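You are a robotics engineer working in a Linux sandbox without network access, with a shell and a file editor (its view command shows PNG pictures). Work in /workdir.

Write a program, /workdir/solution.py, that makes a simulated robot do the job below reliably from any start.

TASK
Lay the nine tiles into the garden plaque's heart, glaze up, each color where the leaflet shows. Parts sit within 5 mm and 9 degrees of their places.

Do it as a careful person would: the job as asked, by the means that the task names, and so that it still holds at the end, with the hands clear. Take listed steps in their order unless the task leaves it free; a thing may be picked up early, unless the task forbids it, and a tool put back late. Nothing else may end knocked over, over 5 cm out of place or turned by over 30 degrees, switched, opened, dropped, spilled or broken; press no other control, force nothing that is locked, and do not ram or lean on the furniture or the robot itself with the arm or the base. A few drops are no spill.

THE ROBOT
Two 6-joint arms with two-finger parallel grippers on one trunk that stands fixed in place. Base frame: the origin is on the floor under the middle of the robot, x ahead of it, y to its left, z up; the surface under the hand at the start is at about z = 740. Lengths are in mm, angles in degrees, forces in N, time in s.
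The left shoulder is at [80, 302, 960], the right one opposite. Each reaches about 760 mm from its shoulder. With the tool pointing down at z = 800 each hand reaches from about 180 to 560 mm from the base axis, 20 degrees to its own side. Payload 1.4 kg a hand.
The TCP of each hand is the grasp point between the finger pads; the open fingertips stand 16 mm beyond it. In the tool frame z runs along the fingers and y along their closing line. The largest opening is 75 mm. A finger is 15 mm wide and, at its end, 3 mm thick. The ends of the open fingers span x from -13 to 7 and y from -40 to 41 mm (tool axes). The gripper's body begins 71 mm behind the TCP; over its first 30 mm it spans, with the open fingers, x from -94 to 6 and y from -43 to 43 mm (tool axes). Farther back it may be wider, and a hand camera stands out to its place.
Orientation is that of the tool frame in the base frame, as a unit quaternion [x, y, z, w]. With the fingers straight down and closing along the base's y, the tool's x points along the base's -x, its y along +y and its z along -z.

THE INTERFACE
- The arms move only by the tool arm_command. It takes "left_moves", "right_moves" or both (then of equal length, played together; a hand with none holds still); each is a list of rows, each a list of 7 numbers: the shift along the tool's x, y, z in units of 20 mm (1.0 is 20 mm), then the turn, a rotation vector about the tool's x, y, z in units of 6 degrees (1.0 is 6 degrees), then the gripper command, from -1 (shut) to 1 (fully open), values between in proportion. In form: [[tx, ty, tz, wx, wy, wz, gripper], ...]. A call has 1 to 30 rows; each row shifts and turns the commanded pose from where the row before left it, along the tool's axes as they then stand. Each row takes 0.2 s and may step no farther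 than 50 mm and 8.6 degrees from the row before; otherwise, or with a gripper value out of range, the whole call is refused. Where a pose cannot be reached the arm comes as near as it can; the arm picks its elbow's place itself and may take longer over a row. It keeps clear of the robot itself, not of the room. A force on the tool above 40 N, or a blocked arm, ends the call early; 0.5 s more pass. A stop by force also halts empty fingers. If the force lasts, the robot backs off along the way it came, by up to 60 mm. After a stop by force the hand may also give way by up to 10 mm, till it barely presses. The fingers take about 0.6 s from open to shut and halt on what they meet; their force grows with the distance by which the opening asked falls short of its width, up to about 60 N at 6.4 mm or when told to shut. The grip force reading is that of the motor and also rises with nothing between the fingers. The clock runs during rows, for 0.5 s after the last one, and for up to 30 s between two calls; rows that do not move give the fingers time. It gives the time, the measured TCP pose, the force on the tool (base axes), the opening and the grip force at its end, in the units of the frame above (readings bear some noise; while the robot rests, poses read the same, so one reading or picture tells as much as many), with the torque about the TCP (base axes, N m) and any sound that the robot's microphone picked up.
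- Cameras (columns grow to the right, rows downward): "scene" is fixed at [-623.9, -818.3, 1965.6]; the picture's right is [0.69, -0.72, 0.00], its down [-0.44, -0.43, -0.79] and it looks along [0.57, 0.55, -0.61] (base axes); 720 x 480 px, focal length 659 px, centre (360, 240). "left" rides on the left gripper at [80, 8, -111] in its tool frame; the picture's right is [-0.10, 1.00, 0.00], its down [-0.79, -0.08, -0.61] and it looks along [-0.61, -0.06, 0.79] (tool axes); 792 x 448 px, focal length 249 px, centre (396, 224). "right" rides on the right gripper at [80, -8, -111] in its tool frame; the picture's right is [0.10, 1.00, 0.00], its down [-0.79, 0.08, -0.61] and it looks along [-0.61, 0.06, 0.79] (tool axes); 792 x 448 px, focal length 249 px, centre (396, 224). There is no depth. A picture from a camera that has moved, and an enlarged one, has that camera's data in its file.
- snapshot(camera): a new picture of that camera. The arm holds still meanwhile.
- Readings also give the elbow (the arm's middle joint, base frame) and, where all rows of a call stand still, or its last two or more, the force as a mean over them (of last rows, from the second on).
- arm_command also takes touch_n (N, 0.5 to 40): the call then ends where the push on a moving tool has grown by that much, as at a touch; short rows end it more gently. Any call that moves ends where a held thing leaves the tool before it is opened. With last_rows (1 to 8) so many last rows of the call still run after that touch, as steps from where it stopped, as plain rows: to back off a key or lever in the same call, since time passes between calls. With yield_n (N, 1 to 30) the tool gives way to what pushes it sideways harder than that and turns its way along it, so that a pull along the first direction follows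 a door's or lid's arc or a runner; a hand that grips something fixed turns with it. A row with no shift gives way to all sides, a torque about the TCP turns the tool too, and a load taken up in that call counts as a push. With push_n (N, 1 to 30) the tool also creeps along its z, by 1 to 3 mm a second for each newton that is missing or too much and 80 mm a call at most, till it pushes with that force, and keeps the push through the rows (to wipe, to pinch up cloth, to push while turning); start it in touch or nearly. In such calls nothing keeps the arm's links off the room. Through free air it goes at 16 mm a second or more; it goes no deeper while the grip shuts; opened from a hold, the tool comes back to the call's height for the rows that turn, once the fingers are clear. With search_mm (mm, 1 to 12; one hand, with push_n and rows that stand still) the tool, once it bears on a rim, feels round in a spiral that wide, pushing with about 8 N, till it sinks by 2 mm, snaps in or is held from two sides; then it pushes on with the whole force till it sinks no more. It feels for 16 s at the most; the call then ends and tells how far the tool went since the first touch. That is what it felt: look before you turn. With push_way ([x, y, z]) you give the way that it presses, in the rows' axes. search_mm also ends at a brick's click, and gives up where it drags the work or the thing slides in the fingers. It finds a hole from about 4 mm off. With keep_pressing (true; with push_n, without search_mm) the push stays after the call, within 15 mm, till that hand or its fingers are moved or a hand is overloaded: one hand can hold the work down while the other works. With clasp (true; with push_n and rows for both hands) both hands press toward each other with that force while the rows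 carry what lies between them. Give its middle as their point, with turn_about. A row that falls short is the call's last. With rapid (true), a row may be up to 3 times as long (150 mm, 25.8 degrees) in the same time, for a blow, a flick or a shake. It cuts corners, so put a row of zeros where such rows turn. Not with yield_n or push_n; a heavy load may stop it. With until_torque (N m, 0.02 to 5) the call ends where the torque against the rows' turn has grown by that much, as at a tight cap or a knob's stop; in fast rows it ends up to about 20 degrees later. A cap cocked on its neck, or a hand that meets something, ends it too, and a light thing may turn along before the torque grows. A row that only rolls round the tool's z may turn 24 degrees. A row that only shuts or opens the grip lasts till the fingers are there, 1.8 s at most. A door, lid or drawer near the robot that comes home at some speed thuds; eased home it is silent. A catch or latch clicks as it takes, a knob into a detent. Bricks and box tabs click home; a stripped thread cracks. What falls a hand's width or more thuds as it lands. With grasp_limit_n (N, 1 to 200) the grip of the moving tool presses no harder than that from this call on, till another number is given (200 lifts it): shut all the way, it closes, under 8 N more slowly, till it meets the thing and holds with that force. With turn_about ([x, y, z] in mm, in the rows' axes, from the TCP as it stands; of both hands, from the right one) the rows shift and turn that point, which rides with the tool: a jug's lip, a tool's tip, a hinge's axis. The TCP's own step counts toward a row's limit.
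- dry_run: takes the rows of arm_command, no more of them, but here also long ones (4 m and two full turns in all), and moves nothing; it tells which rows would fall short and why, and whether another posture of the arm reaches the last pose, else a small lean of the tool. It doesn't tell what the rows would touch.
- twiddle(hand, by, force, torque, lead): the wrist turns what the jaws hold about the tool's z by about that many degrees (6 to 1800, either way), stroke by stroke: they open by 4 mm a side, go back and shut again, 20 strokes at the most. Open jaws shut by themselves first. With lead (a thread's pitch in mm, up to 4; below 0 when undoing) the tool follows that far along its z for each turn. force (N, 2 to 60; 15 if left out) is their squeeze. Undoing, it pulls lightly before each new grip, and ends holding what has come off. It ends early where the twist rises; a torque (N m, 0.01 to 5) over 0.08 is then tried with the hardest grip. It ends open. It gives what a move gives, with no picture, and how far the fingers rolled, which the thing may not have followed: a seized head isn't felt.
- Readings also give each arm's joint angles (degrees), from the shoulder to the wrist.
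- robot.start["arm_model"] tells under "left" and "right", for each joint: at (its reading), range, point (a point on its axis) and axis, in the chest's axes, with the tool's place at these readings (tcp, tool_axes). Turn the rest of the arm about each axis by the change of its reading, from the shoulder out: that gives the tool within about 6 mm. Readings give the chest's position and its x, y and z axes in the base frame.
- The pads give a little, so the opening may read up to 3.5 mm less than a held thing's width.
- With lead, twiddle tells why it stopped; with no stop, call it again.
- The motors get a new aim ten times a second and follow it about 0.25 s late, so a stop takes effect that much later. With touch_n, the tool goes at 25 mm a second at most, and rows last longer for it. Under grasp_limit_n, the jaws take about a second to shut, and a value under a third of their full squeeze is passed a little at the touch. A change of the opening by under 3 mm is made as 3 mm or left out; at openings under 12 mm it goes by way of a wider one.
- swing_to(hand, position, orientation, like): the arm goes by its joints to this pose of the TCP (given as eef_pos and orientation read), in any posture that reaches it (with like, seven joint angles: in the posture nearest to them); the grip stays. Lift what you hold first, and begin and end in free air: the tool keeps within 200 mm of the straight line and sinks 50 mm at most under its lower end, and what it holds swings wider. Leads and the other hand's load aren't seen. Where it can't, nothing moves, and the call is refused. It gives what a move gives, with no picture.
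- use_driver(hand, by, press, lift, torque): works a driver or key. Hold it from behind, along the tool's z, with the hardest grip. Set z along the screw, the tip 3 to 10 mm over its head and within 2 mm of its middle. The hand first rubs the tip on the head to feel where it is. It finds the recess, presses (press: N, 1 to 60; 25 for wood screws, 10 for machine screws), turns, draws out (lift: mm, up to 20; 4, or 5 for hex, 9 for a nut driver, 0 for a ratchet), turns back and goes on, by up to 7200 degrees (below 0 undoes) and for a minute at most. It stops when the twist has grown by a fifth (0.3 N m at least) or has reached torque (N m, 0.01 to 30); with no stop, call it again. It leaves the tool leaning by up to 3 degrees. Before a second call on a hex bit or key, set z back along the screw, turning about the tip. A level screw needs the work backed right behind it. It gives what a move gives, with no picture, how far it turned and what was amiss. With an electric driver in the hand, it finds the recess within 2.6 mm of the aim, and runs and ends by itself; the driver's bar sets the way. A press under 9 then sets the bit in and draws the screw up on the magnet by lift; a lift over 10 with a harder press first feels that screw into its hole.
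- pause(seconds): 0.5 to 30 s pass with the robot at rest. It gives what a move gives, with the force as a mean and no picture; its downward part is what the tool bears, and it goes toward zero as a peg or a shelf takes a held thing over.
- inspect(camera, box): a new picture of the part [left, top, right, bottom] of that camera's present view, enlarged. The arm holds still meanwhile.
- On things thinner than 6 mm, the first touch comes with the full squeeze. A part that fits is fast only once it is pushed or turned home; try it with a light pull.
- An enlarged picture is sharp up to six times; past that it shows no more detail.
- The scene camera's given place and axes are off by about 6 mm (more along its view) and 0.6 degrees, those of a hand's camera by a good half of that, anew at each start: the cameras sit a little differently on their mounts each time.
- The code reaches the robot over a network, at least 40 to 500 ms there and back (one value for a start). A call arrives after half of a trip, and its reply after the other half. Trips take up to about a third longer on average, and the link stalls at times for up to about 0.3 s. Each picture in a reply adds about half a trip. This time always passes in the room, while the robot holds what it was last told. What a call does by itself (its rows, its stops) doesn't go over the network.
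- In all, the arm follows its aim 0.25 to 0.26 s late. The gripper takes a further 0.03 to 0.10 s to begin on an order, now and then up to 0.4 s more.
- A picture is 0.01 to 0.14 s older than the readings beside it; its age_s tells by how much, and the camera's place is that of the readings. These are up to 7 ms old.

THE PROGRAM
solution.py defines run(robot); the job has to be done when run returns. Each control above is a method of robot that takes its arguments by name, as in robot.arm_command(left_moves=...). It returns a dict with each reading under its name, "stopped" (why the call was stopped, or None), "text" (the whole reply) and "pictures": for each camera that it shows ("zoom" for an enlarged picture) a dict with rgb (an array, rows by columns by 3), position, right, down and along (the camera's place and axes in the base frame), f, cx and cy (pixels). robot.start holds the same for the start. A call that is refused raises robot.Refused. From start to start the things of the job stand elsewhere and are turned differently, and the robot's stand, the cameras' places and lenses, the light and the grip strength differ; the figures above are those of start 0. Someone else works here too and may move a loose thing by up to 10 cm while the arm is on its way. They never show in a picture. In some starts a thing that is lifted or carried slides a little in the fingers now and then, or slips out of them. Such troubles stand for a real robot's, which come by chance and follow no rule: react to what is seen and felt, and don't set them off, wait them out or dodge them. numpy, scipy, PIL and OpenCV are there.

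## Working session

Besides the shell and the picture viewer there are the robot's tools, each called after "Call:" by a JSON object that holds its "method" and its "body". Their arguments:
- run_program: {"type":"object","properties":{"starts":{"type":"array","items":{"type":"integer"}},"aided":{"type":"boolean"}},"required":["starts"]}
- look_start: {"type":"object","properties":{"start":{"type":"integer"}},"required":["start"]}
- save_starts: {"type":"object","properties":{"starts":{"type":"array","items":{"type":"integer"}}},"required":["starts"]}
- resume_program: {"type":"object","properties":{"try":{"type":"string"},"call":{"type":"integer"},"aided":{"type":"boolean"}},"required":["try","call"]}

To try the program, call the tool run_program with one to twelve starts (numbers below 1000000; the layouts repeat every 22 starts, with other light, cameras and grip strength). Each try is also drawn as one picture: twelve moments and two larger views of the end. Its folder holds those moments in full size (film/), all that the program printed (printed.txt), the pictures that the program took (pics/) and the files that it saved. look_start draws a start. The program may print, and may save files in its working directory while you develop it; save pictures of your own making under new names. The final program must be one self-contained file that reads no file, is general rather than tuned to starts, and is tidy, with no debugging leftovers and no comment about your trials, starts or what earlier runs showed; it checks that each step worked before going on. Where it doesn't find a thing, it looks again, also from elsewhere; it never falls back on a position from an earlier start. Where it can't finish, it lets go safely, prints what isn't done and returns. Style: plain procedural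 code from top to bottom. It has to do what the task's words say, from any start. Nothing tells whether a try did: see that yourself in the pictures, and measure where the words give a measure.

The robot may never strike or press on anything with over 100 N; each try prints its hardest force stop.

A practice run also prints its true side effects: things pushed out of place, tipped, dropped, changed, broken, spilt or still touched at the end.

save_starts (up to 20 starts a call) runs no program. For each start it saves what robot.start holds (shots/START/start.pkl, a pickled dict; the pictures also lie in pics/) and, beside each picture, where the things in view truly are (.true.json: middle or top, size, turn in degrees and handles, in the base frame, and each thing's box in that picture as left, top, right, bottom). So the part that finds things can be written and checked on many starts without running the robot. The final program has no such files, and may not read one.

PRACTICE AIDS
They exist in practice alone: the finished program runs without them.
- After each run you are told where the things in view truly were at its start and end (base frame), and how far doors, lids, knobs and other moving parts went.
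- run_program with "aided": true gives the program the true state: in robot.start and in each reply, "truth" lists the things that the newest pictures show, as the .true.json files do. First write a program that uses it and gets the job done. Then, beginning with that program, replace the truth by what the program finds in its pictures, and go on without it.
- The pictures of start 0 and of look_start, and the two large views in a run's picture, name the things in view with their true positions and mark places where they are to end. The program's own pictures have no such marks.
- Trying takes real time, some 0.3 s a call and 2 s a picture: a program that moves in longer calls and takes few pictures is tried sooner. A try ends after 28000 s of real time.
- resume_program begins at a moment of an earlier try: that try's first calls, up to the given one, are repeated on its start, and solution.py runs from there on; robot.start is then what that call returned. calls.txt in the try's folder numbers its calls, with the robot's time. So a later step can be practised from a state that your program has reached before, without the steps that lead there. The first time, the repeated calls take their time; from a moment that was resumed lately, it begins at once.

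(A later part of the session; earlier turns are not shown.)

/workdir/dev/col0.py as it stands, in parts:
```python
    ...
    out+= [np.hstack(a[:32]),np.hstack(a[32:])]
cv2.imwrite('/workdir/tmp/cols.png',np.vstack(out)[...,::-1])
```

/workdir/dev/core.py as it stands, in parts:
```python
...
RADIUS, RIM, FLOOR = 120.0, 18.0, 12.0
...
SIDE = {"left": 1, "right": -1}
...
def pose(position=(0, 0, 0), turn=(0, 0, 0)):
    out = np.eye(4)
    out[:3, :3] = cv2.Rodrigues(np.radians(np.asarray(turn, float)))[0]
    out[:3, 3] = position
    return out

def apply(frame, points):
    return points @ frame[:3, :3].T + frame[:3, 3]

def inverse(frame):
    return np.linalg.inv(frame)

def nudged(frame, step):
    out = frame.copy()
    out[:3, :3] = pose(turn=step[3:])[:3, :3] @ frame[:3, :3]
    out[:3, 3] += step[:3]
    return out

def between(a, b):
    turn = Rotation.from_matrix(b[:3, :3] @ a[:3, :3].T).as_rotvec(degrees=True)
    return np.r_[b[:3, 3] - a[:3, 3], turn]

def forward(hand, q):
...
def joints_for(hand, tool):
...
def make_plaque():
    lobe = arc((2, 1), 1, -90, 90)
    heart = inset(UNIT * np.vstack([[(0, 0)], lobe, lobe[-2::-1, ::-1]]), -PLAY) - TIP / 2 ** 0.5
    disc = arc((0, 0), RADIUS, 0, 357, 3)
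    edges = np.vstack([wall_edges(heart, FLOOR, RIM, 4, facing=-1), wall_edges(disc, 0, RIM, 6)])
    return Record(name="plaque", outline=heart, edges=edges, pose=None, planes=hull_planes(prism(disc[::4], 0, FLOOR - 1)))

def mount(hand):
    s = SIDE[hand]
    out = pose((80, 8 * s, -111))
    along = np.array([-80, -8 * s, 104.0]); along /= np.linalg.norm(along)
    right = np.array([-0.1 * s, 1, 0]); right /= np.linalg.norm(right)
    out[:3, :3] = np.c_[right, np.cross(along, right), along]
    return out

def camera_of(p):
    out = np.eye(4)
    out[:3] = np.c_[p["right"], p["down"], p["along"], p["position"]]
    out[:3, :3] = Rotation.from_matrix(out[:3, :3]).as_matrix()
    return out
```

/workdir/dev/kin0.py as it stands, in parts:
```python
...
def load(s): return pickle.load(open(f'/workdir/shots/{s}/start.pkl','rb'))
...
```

```bash
cd /workdir; cat > dev/vis.py <<'E'
from core import *

def finger_hulls(width):
    hulls = []
    for s in (1, -1):
        def ring(z, back, thick):
            return [(x, s * (width / 2 + y), z) for x in (back, 8) for y in (-1, thick)]
        hulls.append(np.array(ring(17.5, -3, 3.5) + ring(-12, -24, 8)))
        hulls.append(np.array(ring(-12, -24, 8) + ring(-66, -88, 34) + ring(-76, -94, 34)))
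    hulls.append(np.array([(x, y, z) for x in (-96, 8) for y in (-54, 54) for z in (-62, -240)]))
    return hulls

def make_view(p, camera, tool=None, width=75):
    image = p["rgb"].astype(np.float32)
    view = Record(image=image, f=p["f"], centre=np.array([p["cx"], p["cy"]]) - 0.5, camera=camera, field=None)
    view.free = np.zeros(image.shape[:2], np.uint8)
    view.free[3:-3, 3:-3] = 1
    if tool is not None:
        for hull in finger_hulls(width):
            pixels = project(view, apply(tool, hull[hull[:, 2] > -130] if hull[:, 2].min() > -130 else np.c_[hull[:, :2], np.maximum(hull[:, 2], -125)]))[0]
            cv2.fillConvexPoly(view.free, cv2.convexHull(pixels.round().astype(np.int32)), 0)
    return view

def project(view, points):
    local = (points - view.camera[:3, 3]) @ view.camera[:3, :3]
    depth = np.maximum(local[:, 2], 1.0)
    return view.f * local[:, :2] / depth[:, None] + view.centre, depth

def look_up(image, pixels):
    x, y = pixels[..., 0].astype(np.float32), pixels[..., 1].astype(np.float32)
    return cv2.remap(image, x.reshape(len(x), -1), y.reshape(len(y), -1), cv2.INTER_LINEAR).reshape(x.shape + image.shape[2:])

def inside(outline, points):
    a, b = outline[None], np.roll(outline, -1, 0)[None]
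    x, y = points[:, :1], points[:, 1:2]
    crosses = (a[..., 1] > y) != (b[..., 1] > y)
    at = a[..., 0] + (y - a[..., 1]) * (b[..., 0] - a[..., 0]) / np.where(crosses, b[..., 1] - a[..., 1], 1)
    return (crosses & (x < at)).sum(1) % 2 == 1

def hidden(body, eye, points):
    back = inverse(body.pose)
    eye, points = apply(back, eye), apply(back, points)
    start = points @ body.planes[:, :3].T + body.planes[:, 3] - 0.3
    rate = (eye - points) @ body.planes[:, :3].T
    t = -start / np.where(np.abs(rate) < 1e-9, 1e-9, rate)
    covered = np.where(rate < 0, t, 0).max(1).clip(0) < np.where(rate >= 0, t, 1).min(1).clip(None, 1)
    if body.name == "plaque":
        low = points[:, 2] < RIM - 1
        rim = points[low] + (eye - points[low]) * ((RIM - points[low, 2]) / (eye[2] - points[low, 2]))[:, None]
        covered[low] = (np.hypot(*rim[:, :2].T) < RADIUS - 1) & ~inside(body.outline, rim)
    return covered

def visible_edges(view, body, others=()):
    eye = view.camera[:3, 3]
    rows = body.edges
    ray = apply(inverse(body.pose), eye) - rows[:, :3]
    ray /= np.linalg.norm(ray, axis=1)[:, None]
    rows = rows[((ray * rows[:, 6:9]).sum(1) > 0.03).astype(int) + ((ray * rows[:, 9:12]).sum(1) > 0.03) >= rows[:, 12]]
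    points = apply(body.pose, rows[:, :3])
    pixels, depth = project(view, points)
    keep = (depth > 20) & (look_up(view.free, pixels.clip(-9, 9999)) > 0)
    for other in others:
        if (other is not body or body.name == "plaque") and keep.any():
            keep[keep] = ~hidden(other, eye, points[keep])
    return rows[keep]

def edge_geometry(view, frame, rows):
    points = apply(frame, rows[:, :3])
    pixels, depth = project(view, points)
    along = project(view, points + 0.5 * rows[:, 3:6] @ frame[:3, :3].T)[0] - pixels
    along /= np.linalg.norm(along, axis=1)[:, None] + 1e-9
    normal = along[:, ::-1] * (1, -1)
    slope = np.c_[normal * view.f, -(normal * (pixels - view.centre)).sum(1)] / depth[:, None] @ view.camera[:3, :3].T
    return points, pixels, normal, slope

def find_edges(view, pixels, normal, window):
    offsets = np.arange(-np.ceil(window) - 5, np.ceil(window) + 6)
    line = pixels[:, None] + normal[:, None] * offsets[None, :, None]
    along = normal[:, None, ::-1] * (-1, 1)
    profile = sum(look_up(view.image, line + k * along) for k in (-2, -1, 0, 1, 2)) / 5
    rise = (profile[:, 2:] - profile[:, :-2]) / 2
    strength = np.linalg.norm(rise, axis=2)
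    strength = strength[:, 3:-3] - 0.8 * np.minimum(strength[:, :-6], strength[:, 6:])
    left, middle, right = strength[:, :-2], strength[:, 1:-1], strength[:, 2:]
    offsets = offsets[5:-5]
    merit = ((middle >= left) & (middle > right) & (middle > 1.5)) * middle / (middle + 6) * np.exp(-2 * (offsets / window) ** 2)
    row, best = np.arange(len(pixels)), merit.argmax(1)
    a, b, c = left[row, best], middle[row, best], right[row, best]
    return offsets[best] + np.clip(0.5 * (a - c) / np.minimum(a - 2 * b + c, -1e-6), -0.5, 0.5), (merit[row, best] > 0) * b / (np.abs(b) + 3)

def fit(view, bodies, others, spreads, camera_spread, windows):
    """Gauss-Newton on edges; spreads are the priors' standard deviations (mm, degrees)."""
    before = [view.camera] + [body.pose for body in bodies]
    prior = 1 / np.concatenate([camera_spread, *spreads]) ** 2
    for window in windows:
        matches = []
        for body in bodies:
            rows = visible_edges(view, body, others)
            if len(rows):
                _, pixels, normal, _ = edge_geometry(view, body.pose, rows)
                offset, weight = find_edges(view, pixels, normal, window)
                matches.append((rows, pixels + offset[:, None] * normal, weight))
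            else:
                matches.append(None)
        for _ in range(3):
            now = [view.camera] + [body.pose for body in bodies]
            stiffness = np.diag(prior)
            pull = prior * np.concatenate([between(a, b) for a, b in zip(now, before)])
            for i, (body, match) in enumerate(zip(bodies, matches)):
                if match is None:
                    continue
                points, pixels, normal, slope = edge_geometry(view, body.pose, match[0])
                miss = ((match[1] - pixels) * normal).sum(1)
                scale = max(0.6, window / 4)
                weight = match[2] / (1 + (miss / scale) ** 2) ** 2 / (4 * scale ** 2)
                lever = [np.c_[slope, np.radians(np.cross(points - frame[:3, 3], slope))] for frame in (view.camera, body.pose)]
                jacobian, columns = np.c_[-lever[0], lever[1]], np.r_[0:6, 6 * i + 6:6 * i + 12]
                stiffness[np.ix_(columns, columns)] += (jacobian.T * weight) @ jacobian
                pull[columns] += jacobian.T @ (weight * miss)
            step = np.linalg.solve(stiffness, pull).reshape(-1, 6)
            view.camera = nudged(view.camera, step[0])
            for body, change in zip(bodies, step[1:]):
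                body.pose = nudged(body.pose, change)
    return np.sqrt(np.diag(np.linalg.inv(stiffness))).reshape(-1, 6)

def support(view, body, others):
    rows = visible_edges(view, body, others)
    if len(rows) == 0:
        return 0.0, 0
    _, pixels, normal, slope = edge_geometry(view, body.pose, rows)
    offset, weight = find_edges(view, pixels, normal, 3)
    return float(np.mean((np.abs(offset) < np.maximum(1.2, 0.4 * np.linalg.norm(slope, axis=1))) & (weight > 0.3))), len(rows)

def draw(view, bodies, name=None, scale=2):
    im = cv2.resize(view.image.astype(np.uint8), None, fx=scale, fy=scale, interpolation=cv2.INTER_CUBIC)
    for body in bodies:
        rows = visible_edges(view, body, bodies)
        if not len(rows): continue
        _, pixels, normal, _ = edge_geometry(view, body.pose, rows)
        offset, weight = find_edges(view, pixels, normal, 3)
        for u, o, w in zip(pixels, offset, weight):
            cv2.circle(im, tuple(((u + .5) * scale).astype(int)), 1, (0, 255, 0) if abs(o) < 1.2 and w > .3 else (255, 0, 0), -1)
    if name: cv2.imwrite('/workdir/tmp/' + name + '.png', im[..., ::-1])
    return im
E
cat > dev/cal2.py <<'E'
from vis import *
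import pickle,time,sys
np.set_printoptions(precision=2,suppress=True,linewidth=190)
out={}
rng=np.random.default_rng(0)
for s in (1,8,14):
    L=pickle.load(open(f'/workdir/runs/006_start{s}/log.pkl','rb'))
    P=make_plaque();P.pose=pose((515,{1:0,8:50,14:0}[s],740),(0,0,-45))
    last={}
    for i,l in enumerate(L):
        if l['tag'] not in('cal','survey'): continue
        h=l['cam'];cam=camera_of(l['pic']);tool=cam@inverse(mount(h))
        v=make_view(l['pic'],cam,tool);best=(0,)
        t0=time.time()
        for k in range(40):
            e=last.get(h,np.array([0,0,-12,0,0,0]))+rng.normal(size=6)*[6,6,5,1.5,1.5,1.5]*min(k/4,1.3)
            v.camera=nudged(cam,e)
            fit(v,[P],[P],[np.full(6,1e-3)],np.array([15,15,15,4,4,4.]),[20,12,8,5,3,2])
            sc,n=support(v,P,[P])
            if sc*n>best[0]: best=(sc*n,sc,v.camera)
            if sc>.85:break
        if best[0]==0: continue
        v.camera=best[2];e=between(cam,v.camera)
        if best[1]>.8: last[h]=e
        q=joints_for(h,tool);qt=joints_for(h,v.camera@inverse(mount(h)))
        print(s,i,h,k,'%.2f %d'%(best[1],best[0]),e,q,None if qt is None else qt-q)
        out[s,i]=(h,cam,v.camera,best[1],best[0])
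        if i in(10,12,24): draw(v,[P],f'p{s}_{i}')
pickle.dump(out,open('/workdir/tmp/cal2.pkl','wb'))
E
cd dev; time python3 cal2.py
```

```text
1 10 left 0 0.98 287 [ 1.38  6.31 -1.66 -0.83 -0.13  0.  ] [ 23.59  51.35  61.04  56.72  58.51 -70.23] [-0.91 -0.56  1.18 -0.58 -0.87 -0.89]
1 11 left 0 0.98 335 [ 0.19  4.15 -2.17 -0.93 -0.02 -0.55] [ 22.92  39.23  76.06  49.05  70.16 -48.48] [-0.63 -0.64  1.26 -0.65 -1.13 -0.97]
1 12 left 0 0.97 320 [-2.03  4.36 -1.75 -0.73  0.28 -0.34] [ 45.96  41.05  70.08  50.29 107.8   43.48] [-0.3  -1.27  2.67 -1.84 -0.88 -0.4 ]
1 13 left 0 0.96 329 [-2.96  2.82 -2.18 -0.67  0.34 -0.27] [ 46.31  38.33  77.65  50.43 119.63  63.08] [-0.13 -0.95  2.26 -1.68 -0.78 -0.25]
1 14 left 0 0.95 317 [-1.13  4.12 -2.47 -0.94  0.15 -0.28] [ 39.1   34.56  74.02  60.88  87.65 -14.2 ] [-0.41 -1.17  2.13 -1.41 -0.94 -0.52]
1 15 left 0 0.96 257 [-1.89  4.14 -1.11 -0.87  0.21 -0.14] [ 43.37  47.19  67.03  54.85 103.31  51.66] [-0.33 -1.31  2.73 -1.94 -0.85 -0.32]
1 16 left 0 0.94 279 [-0.62  3.67 -1.98 -1.12  0.01 -0.09] [ 28.51  57.51  38.    82.03  89.5  -24.53] [-0.44 -1.78  3.35 -2.09 -1.02 -0.49]
1 17 left 0 0.94 240 [-1.73  4.23 -0.82 -0.85  0.21 -0.04] [39.09 46.12 74.58 50.8  99.71 46.48] [-0.41 -1.07  2.24 -1.59 -0.85 -0.32]
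1 18 left 0 0.93 253 [-2.86  1.64 -0.31 -0.96 -0.43 -0.16] [35.09 43.6  74.74 61.86 90.5  69.28] [-0.01 -1.15  2.14 -1.89 -0.54 -0.17]
1 19 left 0 0.98 282 [-1.67  1.36 -0.46 -0.87 -0.02  0.08] [ 44.47  51.2   64.    64.98 103.48  92.4 ] [-0.08 -0.99  2.18 -1.81 -0.6  -0.  ]
1 20 left 0 0.95 287 [-1.1   3.8  -2.57 -1.21 -0.06  0.02] [35.63 50.61 55.24 73.27 90.23  0.29] [-0.42 -1.52  2.93 -2.16 -0.96 -0.37]
1 21 left 0 0.91 279 [ 1.51  5.79 -3.14 -1.14  0.41  0.43] [ 37.71  53.3   49.38  77.54  90.64 -44.93] [-0.86 -0.89  1.8  -1.27 -1.15 -0.43]
1 22 left 0 0.94 260 [ 0.83  5.87 -2.14 -0.76  0.35  0.33] [ 38.3   41.05  81.52  55.2   86.71 -47.58] [-0.86 -0.58  1.14 -0.71 -0.84 -0.5 ]
1 23 left 0 0.96 268 [ 1.03  4.48 -1.78 -0.77  0.08 -0.29] [ 31.24  43.65  67.3   57.06  71.69 -56.96] [-0.66 -0.64  1.22 -0.64 -0.88 -0.82]
1 24 left 0 0.96 216 [-1.03  4.17 -0.87 -1.44 -1.15  0.1 ] [ 3.51 26.41 72.11 87.52 90.42 -3.23] [-0.81 -0.89  0.75 -1.08 -1.3  -0.84]
1 35 right 0 0.97 341 [ 6.44 -4.95 -8.47  0.23  1.25  1.85] [ 17.03  46.3   57.09  63.23  62.54 -63.54] [-0.83  2.44 -2.63  2.65 -1.13 -2.83]
1 36 right 0 0.98 308 [  7.77 -11.2   -3.6   -1.08   2.63   2.48] [25.26 47.64 62.05 57.19 92.34 11.36] [-1.04  3.31 -4.04  3.46 -0.83 -3.43]
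1 37 right 0 0.98 226 [  9.55 -12.94  -3.57  -1.64   2.67   2.43] [36.01 53.85 56.18 62.74 93.31 27.45] [-1.35  3.55 -4.52  3.89 -0.59 -3.75]
1 38 right 0 0.99 337 [ 7.88 -5.04 -8.22 -0.84  1.66  2.6 ] [ 25.25  27.67  85.81  47.53  74.65 -37.38] [-0.67  2.33 -1.38  1.8  -0.93 -3.25]
1 39 right 0 0.98 279 [ 9.51 -7.62 -8.93 -0.44  1.87  2.17] [ 34.87  37.58  78.43  56.76  77.8  -58.31] [-1.42  1.86 -1.02  1.76 -1.05 -3.59]
1 40 right 5 0.94 292 [  6.38 -13.05  -6.43  -2.28   3.55   2.18] [ 40.13  34.58  80.88  59.26 106.77  74.17] [-1.79  2.97 -2.55  2.61 -0.74 -4.1 ]
1 41 right 2 0.92 250 [ 5.26 -6.07 -5.82 -0.38  2.49  2.62] [25.42 43.11 63.85 72.69 75.57 88.88] [-0.92  4.1  -5.28  4.53 -0.63 -3.67]
1 42 right 0 0.94 301 [ 4.01 -4.17 -9.91 -0.51  2.89  2.7 ] [ 25.09  36.13  79.76  59.69  75.81 117.36] [-1.06  3.73 -4.1   4.19 -0.9  -3.85]
1 43 right 0 0.95 304 [ 4.03 -4.11 -9.84 -0.42  2.83  2.67] [ 25.01  36.08  79.69  60.28  75.92 117.56] [-1.05  3.69 -4.    4.02 -0.93 -3.82]
1 44 right 0 0.94 305 [ 4.33 -4.55 -8.88 -0.32  2.71  2.7 ] [ 23.47  37.09  77.67  60.86  75.49 117.56] [-1.1   3.72 -4.32  4.23 -0.94 -3.9 ]
1 45 right 0 0.95 306 [ 4.36 -4.06 -8.63 -0.26  2.76  2.71] [ 23.27  37.36  77.65  61.1   75.22 117.73] [-1.05  3.79 -4.48  4.35 -0.96 -3.85]
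1 46 right 0 0.91 294 [ 5.01 -5.44 -7.7  -0.61  2.79  2.68] [21.43 46.02 68.98 55.93 75.7  96.68] [-0.88  4.4  -6.08  5.41 -0.87 -3.59]
1 47 right 39 0.82 270 [ 3.99 -2.56 -9.6  -0.33  2.3   2.64] [ 19.05  44.63  74.2   53.65  66.67 117.42] [-0.72  3.91 -5.05  4.87 -0.75 -3.61]
1 48 right 0 0.99 337 [ 6.68 -7.06 -7.18 -0.33  1.38  1.91] [ 18.65  40.22  76.53  46.17  64.86 -27.76] [-0.79  2.56 -2.49  2.58 -0.85 -2.85]
1 49 right 1 0.98 285 [ 5.33 -3.43 -3.    1.1   1.07  2.27] [  3.41   6.52 113.8   65.56  62.81  51.37] [-0.05  3.01 -1.8   1.08 -0.86 -2.76]
8 10 left 0 0.97 288 [-8.39  6.46 -1.85  1.27  2.85  4.26] [ 18.33  45.51  71.48  52.36  58.5  -70.81] [-0.52  0.87 -0.84  0.89  0.98  4.23]
8 11 left 11 0.96 295 [ 5.24 -1.87 -3.64  0.55  0.72  4.55] [32.9  52.03 49.71 70.79 99.06 53.47] [-0.77  0.58 -0.06  1.    0.52  3.79]
8 12 left 2 0.90 310 [-5.84  1.34 -4.89  0.2   2.26  3.76] [ 16.97  34.72  83.48  45.33  71.01 -47.98] [-0.52  1.27 -0.66  0.5   0.45  3.42]
8 13 left 2 0.96 313 [ 2.74 -1.02 -3.9  -0.18  0.7   4.34] [ 41.75  33.47  82.94  45.29 107.76  43.68] [-0.92  0.38  0.42  0.72  0.46  3.61]
8 14 left 0 0.98 322 [ 5.75 -0.01 -4.84 -0.6  -0.02  4.12] [ 41.85  32.06  87.93  46.18 119.71  63.36] [-0.98  0.4   0.47  0.53  0.29  3.64]
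8 15 left 1 0.95 311 [-5.84 -1.08 -1.62  1.1   0.87  4.39] [ 33.36  27.88  84.41  57.26  87.75 -14.43] [-0.51  0.5   0.2   0.52  1.1   3.75]
8 16 left 39 0.83 260 [-3.31 11.56 -3.19  0.63 -0.43  4.61] [ 38.62  59.71  43.79  75.75  98.8  -90.47] [-0.7   0.76 -0.32  0.26  0.79  3.95]
8 17 left 0 0.97 262 [ 4.09 -1.22 -4.08  0.48  0.66  4.47] [ 38.82  41.46  79.27  49.98 103.2   51.93] [-0.89  0.59  0.11  0.96  0.49  3.65]
8 18 left 0 0.90 262 [-4.43 -2.24 -1.25  1.15  0.62  4.33] [ 22.89  49.85  52.07  75.75  89.56 -24.38] [-0.44  1.12 -1.12  1.03  0.95  3.87]
8 19 left 0 0.93 256 [10.31  1.22 -6.01  1.56  1.45  4.48] [27.64 57.85 47.44 76.5  82.6  86.5 ] [-0.74  0.78 -0.35  1.11  0.55  3.8 ]
8 20 left 0 0.93 269 [ 9.11 -1.44 -4.91  1.77  1.35  4.61] [27.71 66.57 28.87 87.55 82.55 69.18] [-0.71  1.41 -1.69  1.8   0.7   3.98]
8 21 left 0 0.87 234 [ 9.19  3.39 -6.24  1.07  1.12  4.24] [ 27.08  48.28  66.03  69.58  88.69 116.19] [-0.41  0.62 -0.13  0.91  0.14  3.86]
8 22 left 0 0.91 121 [11.85 -2.36  0.43  2.16  3.09  4.29] [26.67 65.6  35.46 88.05 81.59 22.11] None
8 23 left 0 0.93 263 [11.5   4.84 -7.43  1.34  0.68  4.48] [ 30.73  56.37  52.49  78.35  88.39 116.14] [-0.68  0.62 -0.01  0.56  0.29  3.87]
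8 24 left 0 0.88 297 [11.38 -0.68 -4.3   1.24  2.19  4.1 ] [13.35 49.48 47.8  87.87 77.11 86.03] [-0.33  1.75 -2.37  2.18  0.32  3.91]
8 35 right 8 0.89 222 [-15.33   2.37  -6.51   3.28  -4.13  -1.58] [ 34.76  26.93  84.06  71.66  92.01 -31.5 ] [ 1.16 -4.76  6.08 -6.5  -0.29  2.74]
8 36 right 0 0.99 350 [-12.33   0.07   1.03   1.27  -4.25  -1.28] [ 10.37  28.55  84.96  48.87  64.28 -54.54] [ 0.1  -5.67  7.92 -7.36  0.03  1.62]
8 37 right 0 0.99 334 [-9.87  7.49 -4.13  2.31 -4.87 -1.63] [19.05 35.21 81.2  49.96 94.17 20.76] [ 0.9  -5.16  7.52 -7.53  0.18  2.6 ]
8 38 right 0 0.98 355 [-12.81   4.03  -1.28   2.33  -4.28  -1.65] [ 20.71  16.25  99.58  40.99  78.19 -26.66] [ 0.83 -5.26  6.11 -6.2   0.51  2.56]
8 39 right 6 0.98 225 [-4.15 11.24  3.08  3.53 -4.59 -1.67] [ 34.99  30.09  84.73  60.98 107.9   83.78] [ 1.58 -3.47  4.59 -5.85  0.2   3.41]
8 40 right 2 0.93 253 [-8.45  4.08  5.4   1.62 -4.73 -1.36] [19.79 32.7  78.62 65.55 75.1  96.66] [ 0.98 -4.47  5.96 -7.09  0.36  2.39]
8 41 right 0 0.99 335 [-12.25   1.34   0.87   1.54  -4.09  -1.27] [ 15.46  37.2   76.53  50.18  66.6  -54.3 ] [ 0.41 -5.7   8.7  -8.09  0.18  1.86]
8 42 right 3 0.97 319 [-8.44 10.94 -2.11  3.05 -4.63 -1.49] [ 27.45  27.56  87.55  51.45 101.33  43.2 ] [ 1.57 -4.29  5.7  -6.32  0.36  3.14]
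8 43 right 0 0.93 336 [-10.73   9.72  -3.73   3.09  -4.39  -1.66] [29.95 36.49 77.63 50.31 97.25 24.79] [ 1.38 -4.78  7.09 -7.26  0.54  3.04]
8 44 right 0 0.93 299 [-13.27   8.15  -1.62   3.02  -4.    -1.28] [ 28.54  15.52 117.51  21.71  84.5  -12.  ] [ 1.82 -4.65  5.3  -5.89  0.86  3.06]
8 45 right 0 0.98 329 [-12.46   9.17  -5.22   3.32  -4.11  -1.55] [33.26 35.6  78.14 55.09 93.13 18.47] [ 1.49 -4.74  6.97 -7.32  0.28  3.06]
8 46 right 0 1.00 336 [-11.33   1.9    1.26   1.89  -4.1   -1.21] [ 18.87  20.19 104.78  37.33  66.76 -52.8 ] [ 0.63 -4.94  6.11 -6.47  0.23  2.04]
8 47 right 0 0.92 273 [-10.49  10.1   -1.29   3.45  -4.2   -1.36] [ 29.73  28.74  89.19  33.77 100.19  20.02] [ 1.46 -4.49  6.26 -6.6   0.72  2.91]
8 48 right 6 0.98 314 [-11.36   0.67   2.5    1.74  -4.1   -1.32] [ 19.46  27.83 102.8   38.06  64.57 -68.85] [ 0.56 -4.76  6.59 -7.17  0.21  2.09]
8 49 right 15 0.95 354 [-12.48   2.63  -8.7   -0.6   -5.6   -1.81] [-8.18 15.02 84.63 87.21 89.06  0.64] [-0.61 -5.45  5.67 -5.87 -0.31  1.18]
14 10 left 13 0.96 283 [ 4.89  6.35 -5.46  2.01  3.74  0.85] [ 23.65  51.47  60.59  56.95  58.83 -70.21] [-0.84  5.63 -8.99  7.62  0.37 -0.06]
14 11 left 0 0.96 313 [ 6.36  3.39 -4.88  1.84  3.8   0.42] [ 22.69  39.22  76.14  48.82  70.13 -48.48] [-0.68  4.83 -6.44  5.93  0.19 -0.34]
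14 12 left 6 0.98 313 [11.65 15.25 -5.7   3.27  2.79  0.65] [ 45.8   40.94  70.23  50.12 107.37  43.22] [-2.35  2.7  -2.5   3.55 -0.14 -1.81]
14 13 left 0 0.98 323 [10.28 17.64 -7.43  3.16  2.72  0.62] [ 46.16  38.67  76.84  50.58 119.48  62.63] [-2.49  1.95 -1.1   2.25 -0.09 -2.17]
14 14 left 0 0.95 303 [10.25  8.1  -1.95  2.99  2.83  0.42] [ 39.04  34.67  73.91  60.92  88.02 -14.36] [-1.66  3.7  -3.91  4.32  0.41 -1.31]
14 15 left 0 0.94 251 [11.46 15.24 -4.92  3.16  2.96  0.7 ] [ 43.17  47.42  66.6   55.1  103.22  51.65] [-2.31  2.89 -3.11  4.14  0.11 -1.69]
14 16 left 0 0.93 264 [ 8.98  6.18 -3.34  2.26  3.15  0.54] [ 28.59  58.65  36.75  80.39  89.87 -24.37] [ -1.15  11.3  -19.68  12.22   0.49  -0.63]
14 17 left 3 0.95 253 [10.8  14.84 -3.94  2.92  3.21  0.71] [ 39.19  46.44  74.39  50.61 100.22  46.87] [-2.33  3.01 -3.27  4.28  0.14 -1.67]
14 18 left 0 0.95 248 [ 8.13 11.09 -6.5   2.71  3.    0.42] [35.11 44.09 74.23 62.42 90.81 69.25] [-1.74  2.72 -2.57  3.84  0.61 -1.29]
14 19 left 0 0.98 276 [10.47 15.98 -8.74  3.    2.65  0.83] [ 44.39  51.34  63.81  65.06 103.35  92.29] [-2.23  2.07 -1.79  3.37  0.41 -1.42]
14 20 left 0 0.93 255 [11.79  7.72 -0.73  2.69  2.79  0.45] [35.48 50.51 55.58 72.94 90.54  0.51] [-1.6   4.91 -6.92  5.81  0.64 -1.14]
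14 21 left 0 0.87 256 [11.37  7.76 -3.52  2.7   2.77  0.82] [ 37.61  53.71  48.33  78.14  90.8  -45.01] [-1.61  5.84 -8.66  6.64  0.53 -0.78]
14 22 left 0 0.92 237 [10.53  8.41 -3.22  2.98  2.87  0.86] [ 38.17  41.22  81.16  55.58  87.08 -47.45] [-1.77  3.99 -4.65  4.8   0.63 -0.9 ]
14 23 left 0 0.96 277 [ 6.64  4.69 -4.67  2.57  3.32  0.52] [ 31.2   44.18  66.35  57.87  71.96 -57.19] [-0.84  4.93 -6.91  6.29  0.45 -0.42]
14 24 left 3 0.96 219 [ 9.85  4.85 -0.97  0.07  3.18  0.62] [ 3.41 26.1  72.52 85.56 90.34 -3.26] [-1.    3.99 -4.04  3.22 -0.05 -0.39]
14 33 right 5 0.96 341 [-10.61  -1.92   0.38   1.55  -0.52  -1.38] [ 16.98  45.66  58.16  63.03  62.71 -63.76] [-0.23 -3.81  6.12 -4.02 -1.01  1.63]
14 34 right 0 0.94 303 [-4.31  5.91 -0.5   1.68 -1.07 -1.41] [25.05 46.89 63.25 56.46 92.1  11.21] [ 0.36 -1.81  2.77 -2.58 -0.59  1.98]
14 35 right 0 0.94 249 [-3.21  6.76 -1.46  1.37 -0.82 -1.54] [35.86 53.19 57.1  62.21 93.14 27.2 ] [ 0.44 -1.1   1.94 -2.19 -0.33  2.05]
14 36 right 0 0.98 352 [-10.89   3.63  -0.22   1.54  -0.53  -1.06] [ 24.75  27.04  86.54  47.39  74.17 -37.84] [ 0.65 -2.57  3.39 -2.54 -0.53  2.09]
14 37 right 0 0.93 275 [-11.51  -2.11  -1.64   1.58  -0.35  -1.64] [ 34.79  37.02  79.41  56.27  77.79 -58.38] [ 0.25 -2.75  4.27 -3.17 -0.81  2.07]
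14 38 right 5 0.96 305 [ 2.17  6.42  0.91  1.43 -0.8  -1.6 ] [ 40.06  34.13  81.8   58.55 106.8   73.62] [ 0.23 -0.16  0.11 -0.92 -0.38  1.96]
14 39 right 0 0.93 260 [ 4.08  1.17  2.19  0.77 -0.82 -1.42] [25.05 42.85 64.1  72.86 75.28 88.45] [-0.13 -0.41  0.35 -1.36 -0.33  1.34]
14 40 right 0 0.94 311 [ 4.95 -2.69  3.32  0.73 -0.31 -1.28] [ 24.83  35.84  80.06  59.52  75.62 117.09] [-0.47 -0.22  0.   -0.59 -0.46  0.88]
14 41 right 0 0.92 305 [ 4.85 -2.74  3.32  0.76 -0.32 -1.33] [ 24.8   35.84  80.05  59.57  75.81 117.33] [-0.47 -0.28  0.11 -0.67 -0.49  0.93]
14 42 right 0 0.92 304 [ 4.97 -3.45  3.73  0.79 -0.39 -1.3 ] [ 24.1   35.9   79.8   59.84  75.8  117.39] [-0.56 -0.33  0.12 -0.67 -0.5   0.81]
14 43 right 0 0.92 304 [ 5.25 -3.24  3.72  0.77 -0.37 -1.33] [ 23.84  35.91  79.17  60.55  75.63 117.33] [-0.54 -0.25 -0.01 -0.6  -0.49  0.87]
14 44 right 0 0.90 307 [ 4.94 -1.22  4.89  0.87 -0.33 -1.29] [21.88 44.47 70.58 55.51 76.02 96.05] [-0.37 -0.21 -0.31 -0.36 -0.52  1.06]
14 45 right 39 0.81 280 [ 3.81 -4.4   3.35  0.65 -0.24 -1.13] [ 19.58  42.98  75.84  52.86  67.38 117.2 ] [-0.56 -0.41  0.32 -0.63 -0.44  0.71]
14 46 right 0 0.98 349 [-8.95  2.01  1.51  1.42 -0.53 -1.39] [ 19.19  38.34  78.37  45.53  65.31 -28.24] [ 0.1  -2.67  3.76 -2.89 -0.63  1.97]
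14 47 right 0 0.97 277 [ 2.22  1.73  1.93  0.76 -1.53 -1.57] [  3.69   4.9  114.4   65.8   63.31  51.2 ] [-0.15 -0.95  0.29 -1.61 -0.76  1.55]
real	0m22.246s
user	0m21.367s
sys	0m0.666s
```

```bash
cd /workdir; cat > dev/cal3.py <<'E'
from vis import *
import pickle
from scipy.optimize import least_squares
np.set_printoptions(precision=2,suppress=True,linewidth=190)
D=pickle.load(open('/workdir/tmp/cal2.pkl','rb'))
def frames(hand,q):
    s=SIDE[hand]
    chain = [((60, 300 * s, 960), (0, 0, -s * q[0])), ((20, 0, 0), (0, q[1] - 90, 0)), ((UPPER, 0, 0), (0, q[2], 0)),
             ((245, 0, 60), (0, q[3], 0)), ((74, 0, 0), (0, 0, s * (q[4] - 90))), ((166.3, 0, 0), (-s * q[5], 0, 0))]
    F=[];f=np.eye(4)
    for a,b in chain: f=f@pose(a,b);F.append(f)
    return F
def grav(h,q):
    F=frames(h,q);s=SIDE[h]
    ms=[(1,1.4,(132,0,0)),(2,1.0,(120,0,50)),(3,.45,(50,0,20)),(4,.4,(20,0,0)),(5,.7,(-95,0,0))]
    ax=[(0,0,-s),(0,1,0),(0,1,0),(0,1,0),(0,0,s),(-s,0,0)]
    t=np.zeros(6)
    for j in range(5):
        for k,m,c in ms:
            if k>=j: t[j]+=np.cross(apply(F[k],np.array(c,float))-F[j][:3,3],[0,0,-9.81*m])@(F[j][:3,:3]@ax[j])/1000
    return t
for s in (1,8,14):
  for h in SIDE:
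    d=[(joints_for(h,v[1]@inverse(mount(h))),v[2]) for k,v in D.items() if k[0]==s and v[0]==h and v[3]>.85 and v[4]>200]
    G=[grav(h,q) for q,c in d]
    for mode in range(4):
        def res(x):
            r=[]
            for (q,c),g in zip(d,G):
                dq=x[:6].copy()
                if mode>=2: dq+=g*x[12:18]
                if mode>=3: dq+=np.tanh(g/.05)*x[18:24]
                cam=forward(h,q+dq)@(pose(x[6:9],x[9:12]) if mode>=1 else np.eye(4))@mount(h)
                T=cam@inverse(mount(h));Tt=c@inverse(mount(h))
                r.append(between(T,Tt)*[1,1,1,4,4,4])
            return np.array(r)
        sd=np.r_[[3]*6,[3]*3,[.5]*3,[.3]*6,[.5]*6]
        x=least_squares(lambda x:np.r_[res(x).ravel(),.5*x/sd],np.zeros(24)).x
        print(s,h,mode,res(x).std(0)/[1,1,1,4,4,4],x[:6],x[6:12] if mode else '',x[13:17] if mode>1 else '',x[19:23] if mode>2 else '')
E
cd dev; python3 cal3.py
```

```text
1 left 0 [1.55 1.58 1.16 0.17 0.29 0.19] [-0.48 -0.93  1.86 -1.37 -0.91 -0.45]   
1 left 1 [0.88 0.89 0.88 0.15 0.22 0.18] [-0.43 -0.39  1.58 -1.56 -0.77 -0.39] [ 1.57  0.16 -3.35  0.23 -0.16  0.01]  
1 left 2 [0.81 0.87 0.82 0.14 0.12 0.18] [-0.43 -1.42  1.03 -1.48 -0.78 -0.4 ] [ 1.7   0.21 -2.03  0.23 -0.16  0.01] [0.08 0.07 0.6  0.26] 
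1 left 3 [0.54 0.88 0.88 0.13 0.11 0.18] [-0.43 -1.24  0.7  -1.54 -0.77 -0.39] [ 1.89  0.23 -1.58  0.23 -0.14  0.01] [0.07 0.12 0.3  0.26] [-0.03  0.02  0.26 -0.01]
1 right 0 [1.84 2.43 2.13 0.24 0.37 0.26] [-1.01  2.88 -2.83  2.95 -0.84 -3.47]   
1 right 1 [1.41 1.36 1.78 0.12 0.21 0.17] [-1.41  2.14 -3.72  4.62 -1.06 -3.75] [-0.24  1.74 10.07  0.38 -0.29 -0.14]  
1 right 2 [1.17 1.41 0.71 0.16 0.25 0.15] [-1.43  3.9  -3.57  4.42 -1.13 -3.81] [-0.18  1.2  10.34  0.45 -0.37 -0.13] [-0.15 -0.08  1.28 -0.01] 
1 right 3 [1.36 1.3  0.59 0.15 0.21 0.16] [-1.42  3.97 -2.7   4.2  -1.07 -3.78] [ 0.07  1.38 10.02  0.4  -0.31 -0.13] [-0.17 -0.22  0.8  -0.07] [ 0.11 -0.07  0.35 -0.03]
8 left 0 [1.25 1.98 0.88 0.22 0.26 0.2 ] [-0.69  0.67 -0.13  0.81  0.51  3.67]   
8 left 1 [0.89 1.58 0.88 0.14 0.13 0.21] [-0.61  0.53  0.07  0.5   0.48  3.67] [-0.13  1.51  0.29 -0.38  0.16 -0.13]  
8 left 2 [0.81 1.34 0.73 0.18 0.11 0.21] [-0.58  0.87 -2.03  0.56  0.45  3.7 ] [-0.5   1.91  0.66 -0.44  0.07 -0.14] [-0.02  0.36  0.44 -0.02] 
8 left 3 [0.76 1.32 0.74 0.18 0.13 0.21] [-0.58  0.98 -1.55  0.51  0.42  3.7 ] [-0.66  2.01  0.58 -0.47  0.04 -0.15] [-0.04  0.28  0.16  0.06] [ 0.03 -0.04  0.16 -0.01]
8 right 0 [1.83 4.05 2.7  0.21 0.27 0.12] [ 0.97 -4.68  6.24 -6.71  0.23  2.53]   
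8 right 1 [1.48 3.01 2.25 0.2  0.25 0.12] [ 0.85 -3.88  5.71 -6.96  0.15  2.35] [ 3.1   1.39 -4.05  0.08 -0.05  0.04]  
8 right 2 [1.05 2.96 0.84 0.24 0.27 0.14] [ 0.85 -6.76  5.   -6.82  0.18  2.37] [ 2.8   1.66 -3.   -0.03 -0.01  0.03] [ 0.28  0.16 -0.23  0.76] 
8 right 3 [1.03 2.96 0.78 0.23 0.26 0.15] [ 0.85 -6.67  5.02 -6.74  0.16  2.37] [ 2.43  1.5  -3.02  0.01 -0.11  0.03] [0.29 0.13 0.14 0.31] [-0.19  0.14 -0.24  0.17]
14 left 0 [2.02 5.67 1.78 0.22 0.39 0.17] [-1.66  3.42 -3.87  4.28  0.3  -1.11]   
14 left 1 [1.56 2.97 1.47 0.16 0.34 0.17] [-1.36  2.59 -2.6   3.92  0.38 -0.79] [-5.55  3.26  1.8   0.11  0.08 -0.05]  
14 left 2 [1.17 2.88 1.   0.25 0.27 0.17] [-1.35  3.93 -4.87  4.04  0.38 -0.78] [-4.9   3.39  3.28  0.1   0.13 -0.05] [-0.12  0.35  0.95 -0.59] 
14 left 3 [1.15 2.79 0.94 0.24 0.22 0.17] [-1.35  4.06 -5.16  3.69  0.36 -0.77] [-4.31  3.45  3.86  0.1   0.26 -0.05] [-0.14  0.41  0.4  -0.29] [ 0.11 -0.14  0.62 -0.19]
14 right 0 [4.43 2.21 1.32 0.28 0.31 0.15] [-0.05 -1.07  1.35 -1.56 -0.62  1.68]   
14 right 1 [0.91 0.86 1.2  0.13 0.22 0.12] [-0.15 -1.14  2.45 -2.5  -0.8   1.44] [-0.6   5.07 -4.09  0.06 -0.39 -0.07]  
14 right 2 [0.81 0.84 0.85 0.15 0.12 0.11] [-0.15 -2.57  2.15 -2.56 -0.81  1.46] [-0.86  4.96 -3.25  0.14 -0.4  -0.07] [0.12 0.07 0.37 0.06] 
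14 right 3 [0.56 0.85 0.87 0.13 0.14 0.11] [-0.14 -2.32  2.63 -2.76 -0.77  1.48] [-0.65  5.07 -3.44  0.11 -0.36 -0.07] [ 0.11 -0.04  0.   -0.01] [-0.06  0.07  0.31 -0.01]
```

```bash
cd /workdir; cat > dev/mot0.py <<'E'

import pickle,time
np.set_printoptions(precision=2,suppress=True,linewidth=190)
S=Record(log=[],aim={},q={},grip={})
def init(robot):
    S.robot=robot;S.r=robot.start
    for h in SIDE:
        S.q[h]=np.delete(robot.start['arm_model'][h]['at'],2);S.aim[h]=forward(h,S.q[h]);S.grip[h]=1.
def readq(h): return np.delete(S.r[h+'_joint angles'],2)
def readT(h):
    T=np.eye(4);T[:3,:3]=Rotation.from_quat(S.r[h+'_orientation']).as_matrix();T[:3,3]=S.r[h+'_eef_pos'];return T
def send(h,path,**kw):
    rows=[]
    for q in path:
        to=forward(h,q);st=inverse(S.aim[h])@to;S.aim[h]=to;S.q[h]=np.array(q)
        rows.append([float(v) for v in (*st[:3,3]/20,*Rotation.from_matrix(st[:3,:3]).as_rotvec(degrees=True)/6,S.grip[h])])
    for i in range(0,len(rows),30):
        S.r=S.robot.arm_command(**{h+'_moves':rows[i:i+30]},**kw)
        if S.r['stopped']:
            print('STOP',S.r['stopped']);S.aim[h]=readT(h);S.q[h]=readq(h);break
def ramp(h,a,b,speed=1):
    for n in range(1,200):
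        path=[a+(b-a)*t for t in np.linspace(0,1,n+1)]
        F=[forward(h,q) for q in path]
        d=np.array([between(x,y) for x,y in zip(F,F[1:])])
        if np.linalg.norm(d[:,:3],axis=1).max()<45*speed and np.linalg.norm(d[:,3:],axis=1).max()<8*speed: return path[1:]
def tool(p,yaw,lean):
    return pose(p,(0,0,yaw))@pose(turn=(0,180-lean,0))
def go(h,T,speed=1):
    q=joints_for(h,T);send(h,ramp(h,S.q[h],q,speed));return q
def pic(cam,box=None,tag=''):
    r=S.robot.snapshot(camera=cam) if box is None else S.robot.inspect(camera=cam,box=box)
    p=list(r['pictures'].values())[0]
    S.log.append(dict(tag=tag,cam=cam,pic=p,read={k:v for k,v in S.r.items() if k not in('pictures','text')},truth=r.get('truth'),aim=dict(S.q)))
    return p
def done():
    pickle.dump(S.log,open('log.pkl','wb'))
E
cat dev/core.py dev/mot0.py > solution.py; cat >> solution.py <<'E'
def run(robot):
    init(robot);h='right'
    rng=np.random.default_rng(0)
    q0=go(h,tool((500,-30,810),35,22));print(q0)
    B=np.array([.45,1.15,1.1,.65,.55,.5])
    profiles={'none':[0,0],'1.0':[1,-1,1,-1,1,-1,.9,-.8,.6,0],'1.4':[1.4,-1.4,1.4,-1.3,1.2,-1.1,1,-.9,.7,0],'2':[2,-2,1.8,-1.6,1.4,-1.3,1.2,-1.1,1,-.8,0],
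       '3':[3,-2.6,2.3,-2,1.8,-1.6,1.45,-1.3,1.2,-1.1,1,-.9,.7,0],'slow':[1.4,1.4,-1.3,-1.3,1.2,1.2,-1.1,-1.1,1,1,-.9,-.9,0]}
    for name,pr in profiles.items():
        E=[];X=[]
        for k in range(7):
            q=q0+rng.normal(size=6)*.4
            send(h,[q+B*a for a in pr])
            E.append(readq(h)-q);X.append(between(forward(h,q),readT(h)))
            print(name,E[-1],X[-1],between(forward(h,readq(h)),readT(h))[:3])
        print('==',name,np.mean(E,0),np.std(E,0),np.mean(X,0),np.std(X,0))
    q=q0.copy();q[5]=110;send(h,ramp(h,S.q[h],q))
    q[5]=130;send(h,ramp(h,S.q[h],q));print(S.r['text'])
    q[5]=90;send(h,ramp(h,S.q[h],q));print(S.r['text'])
E
```

```text
(no output)
```

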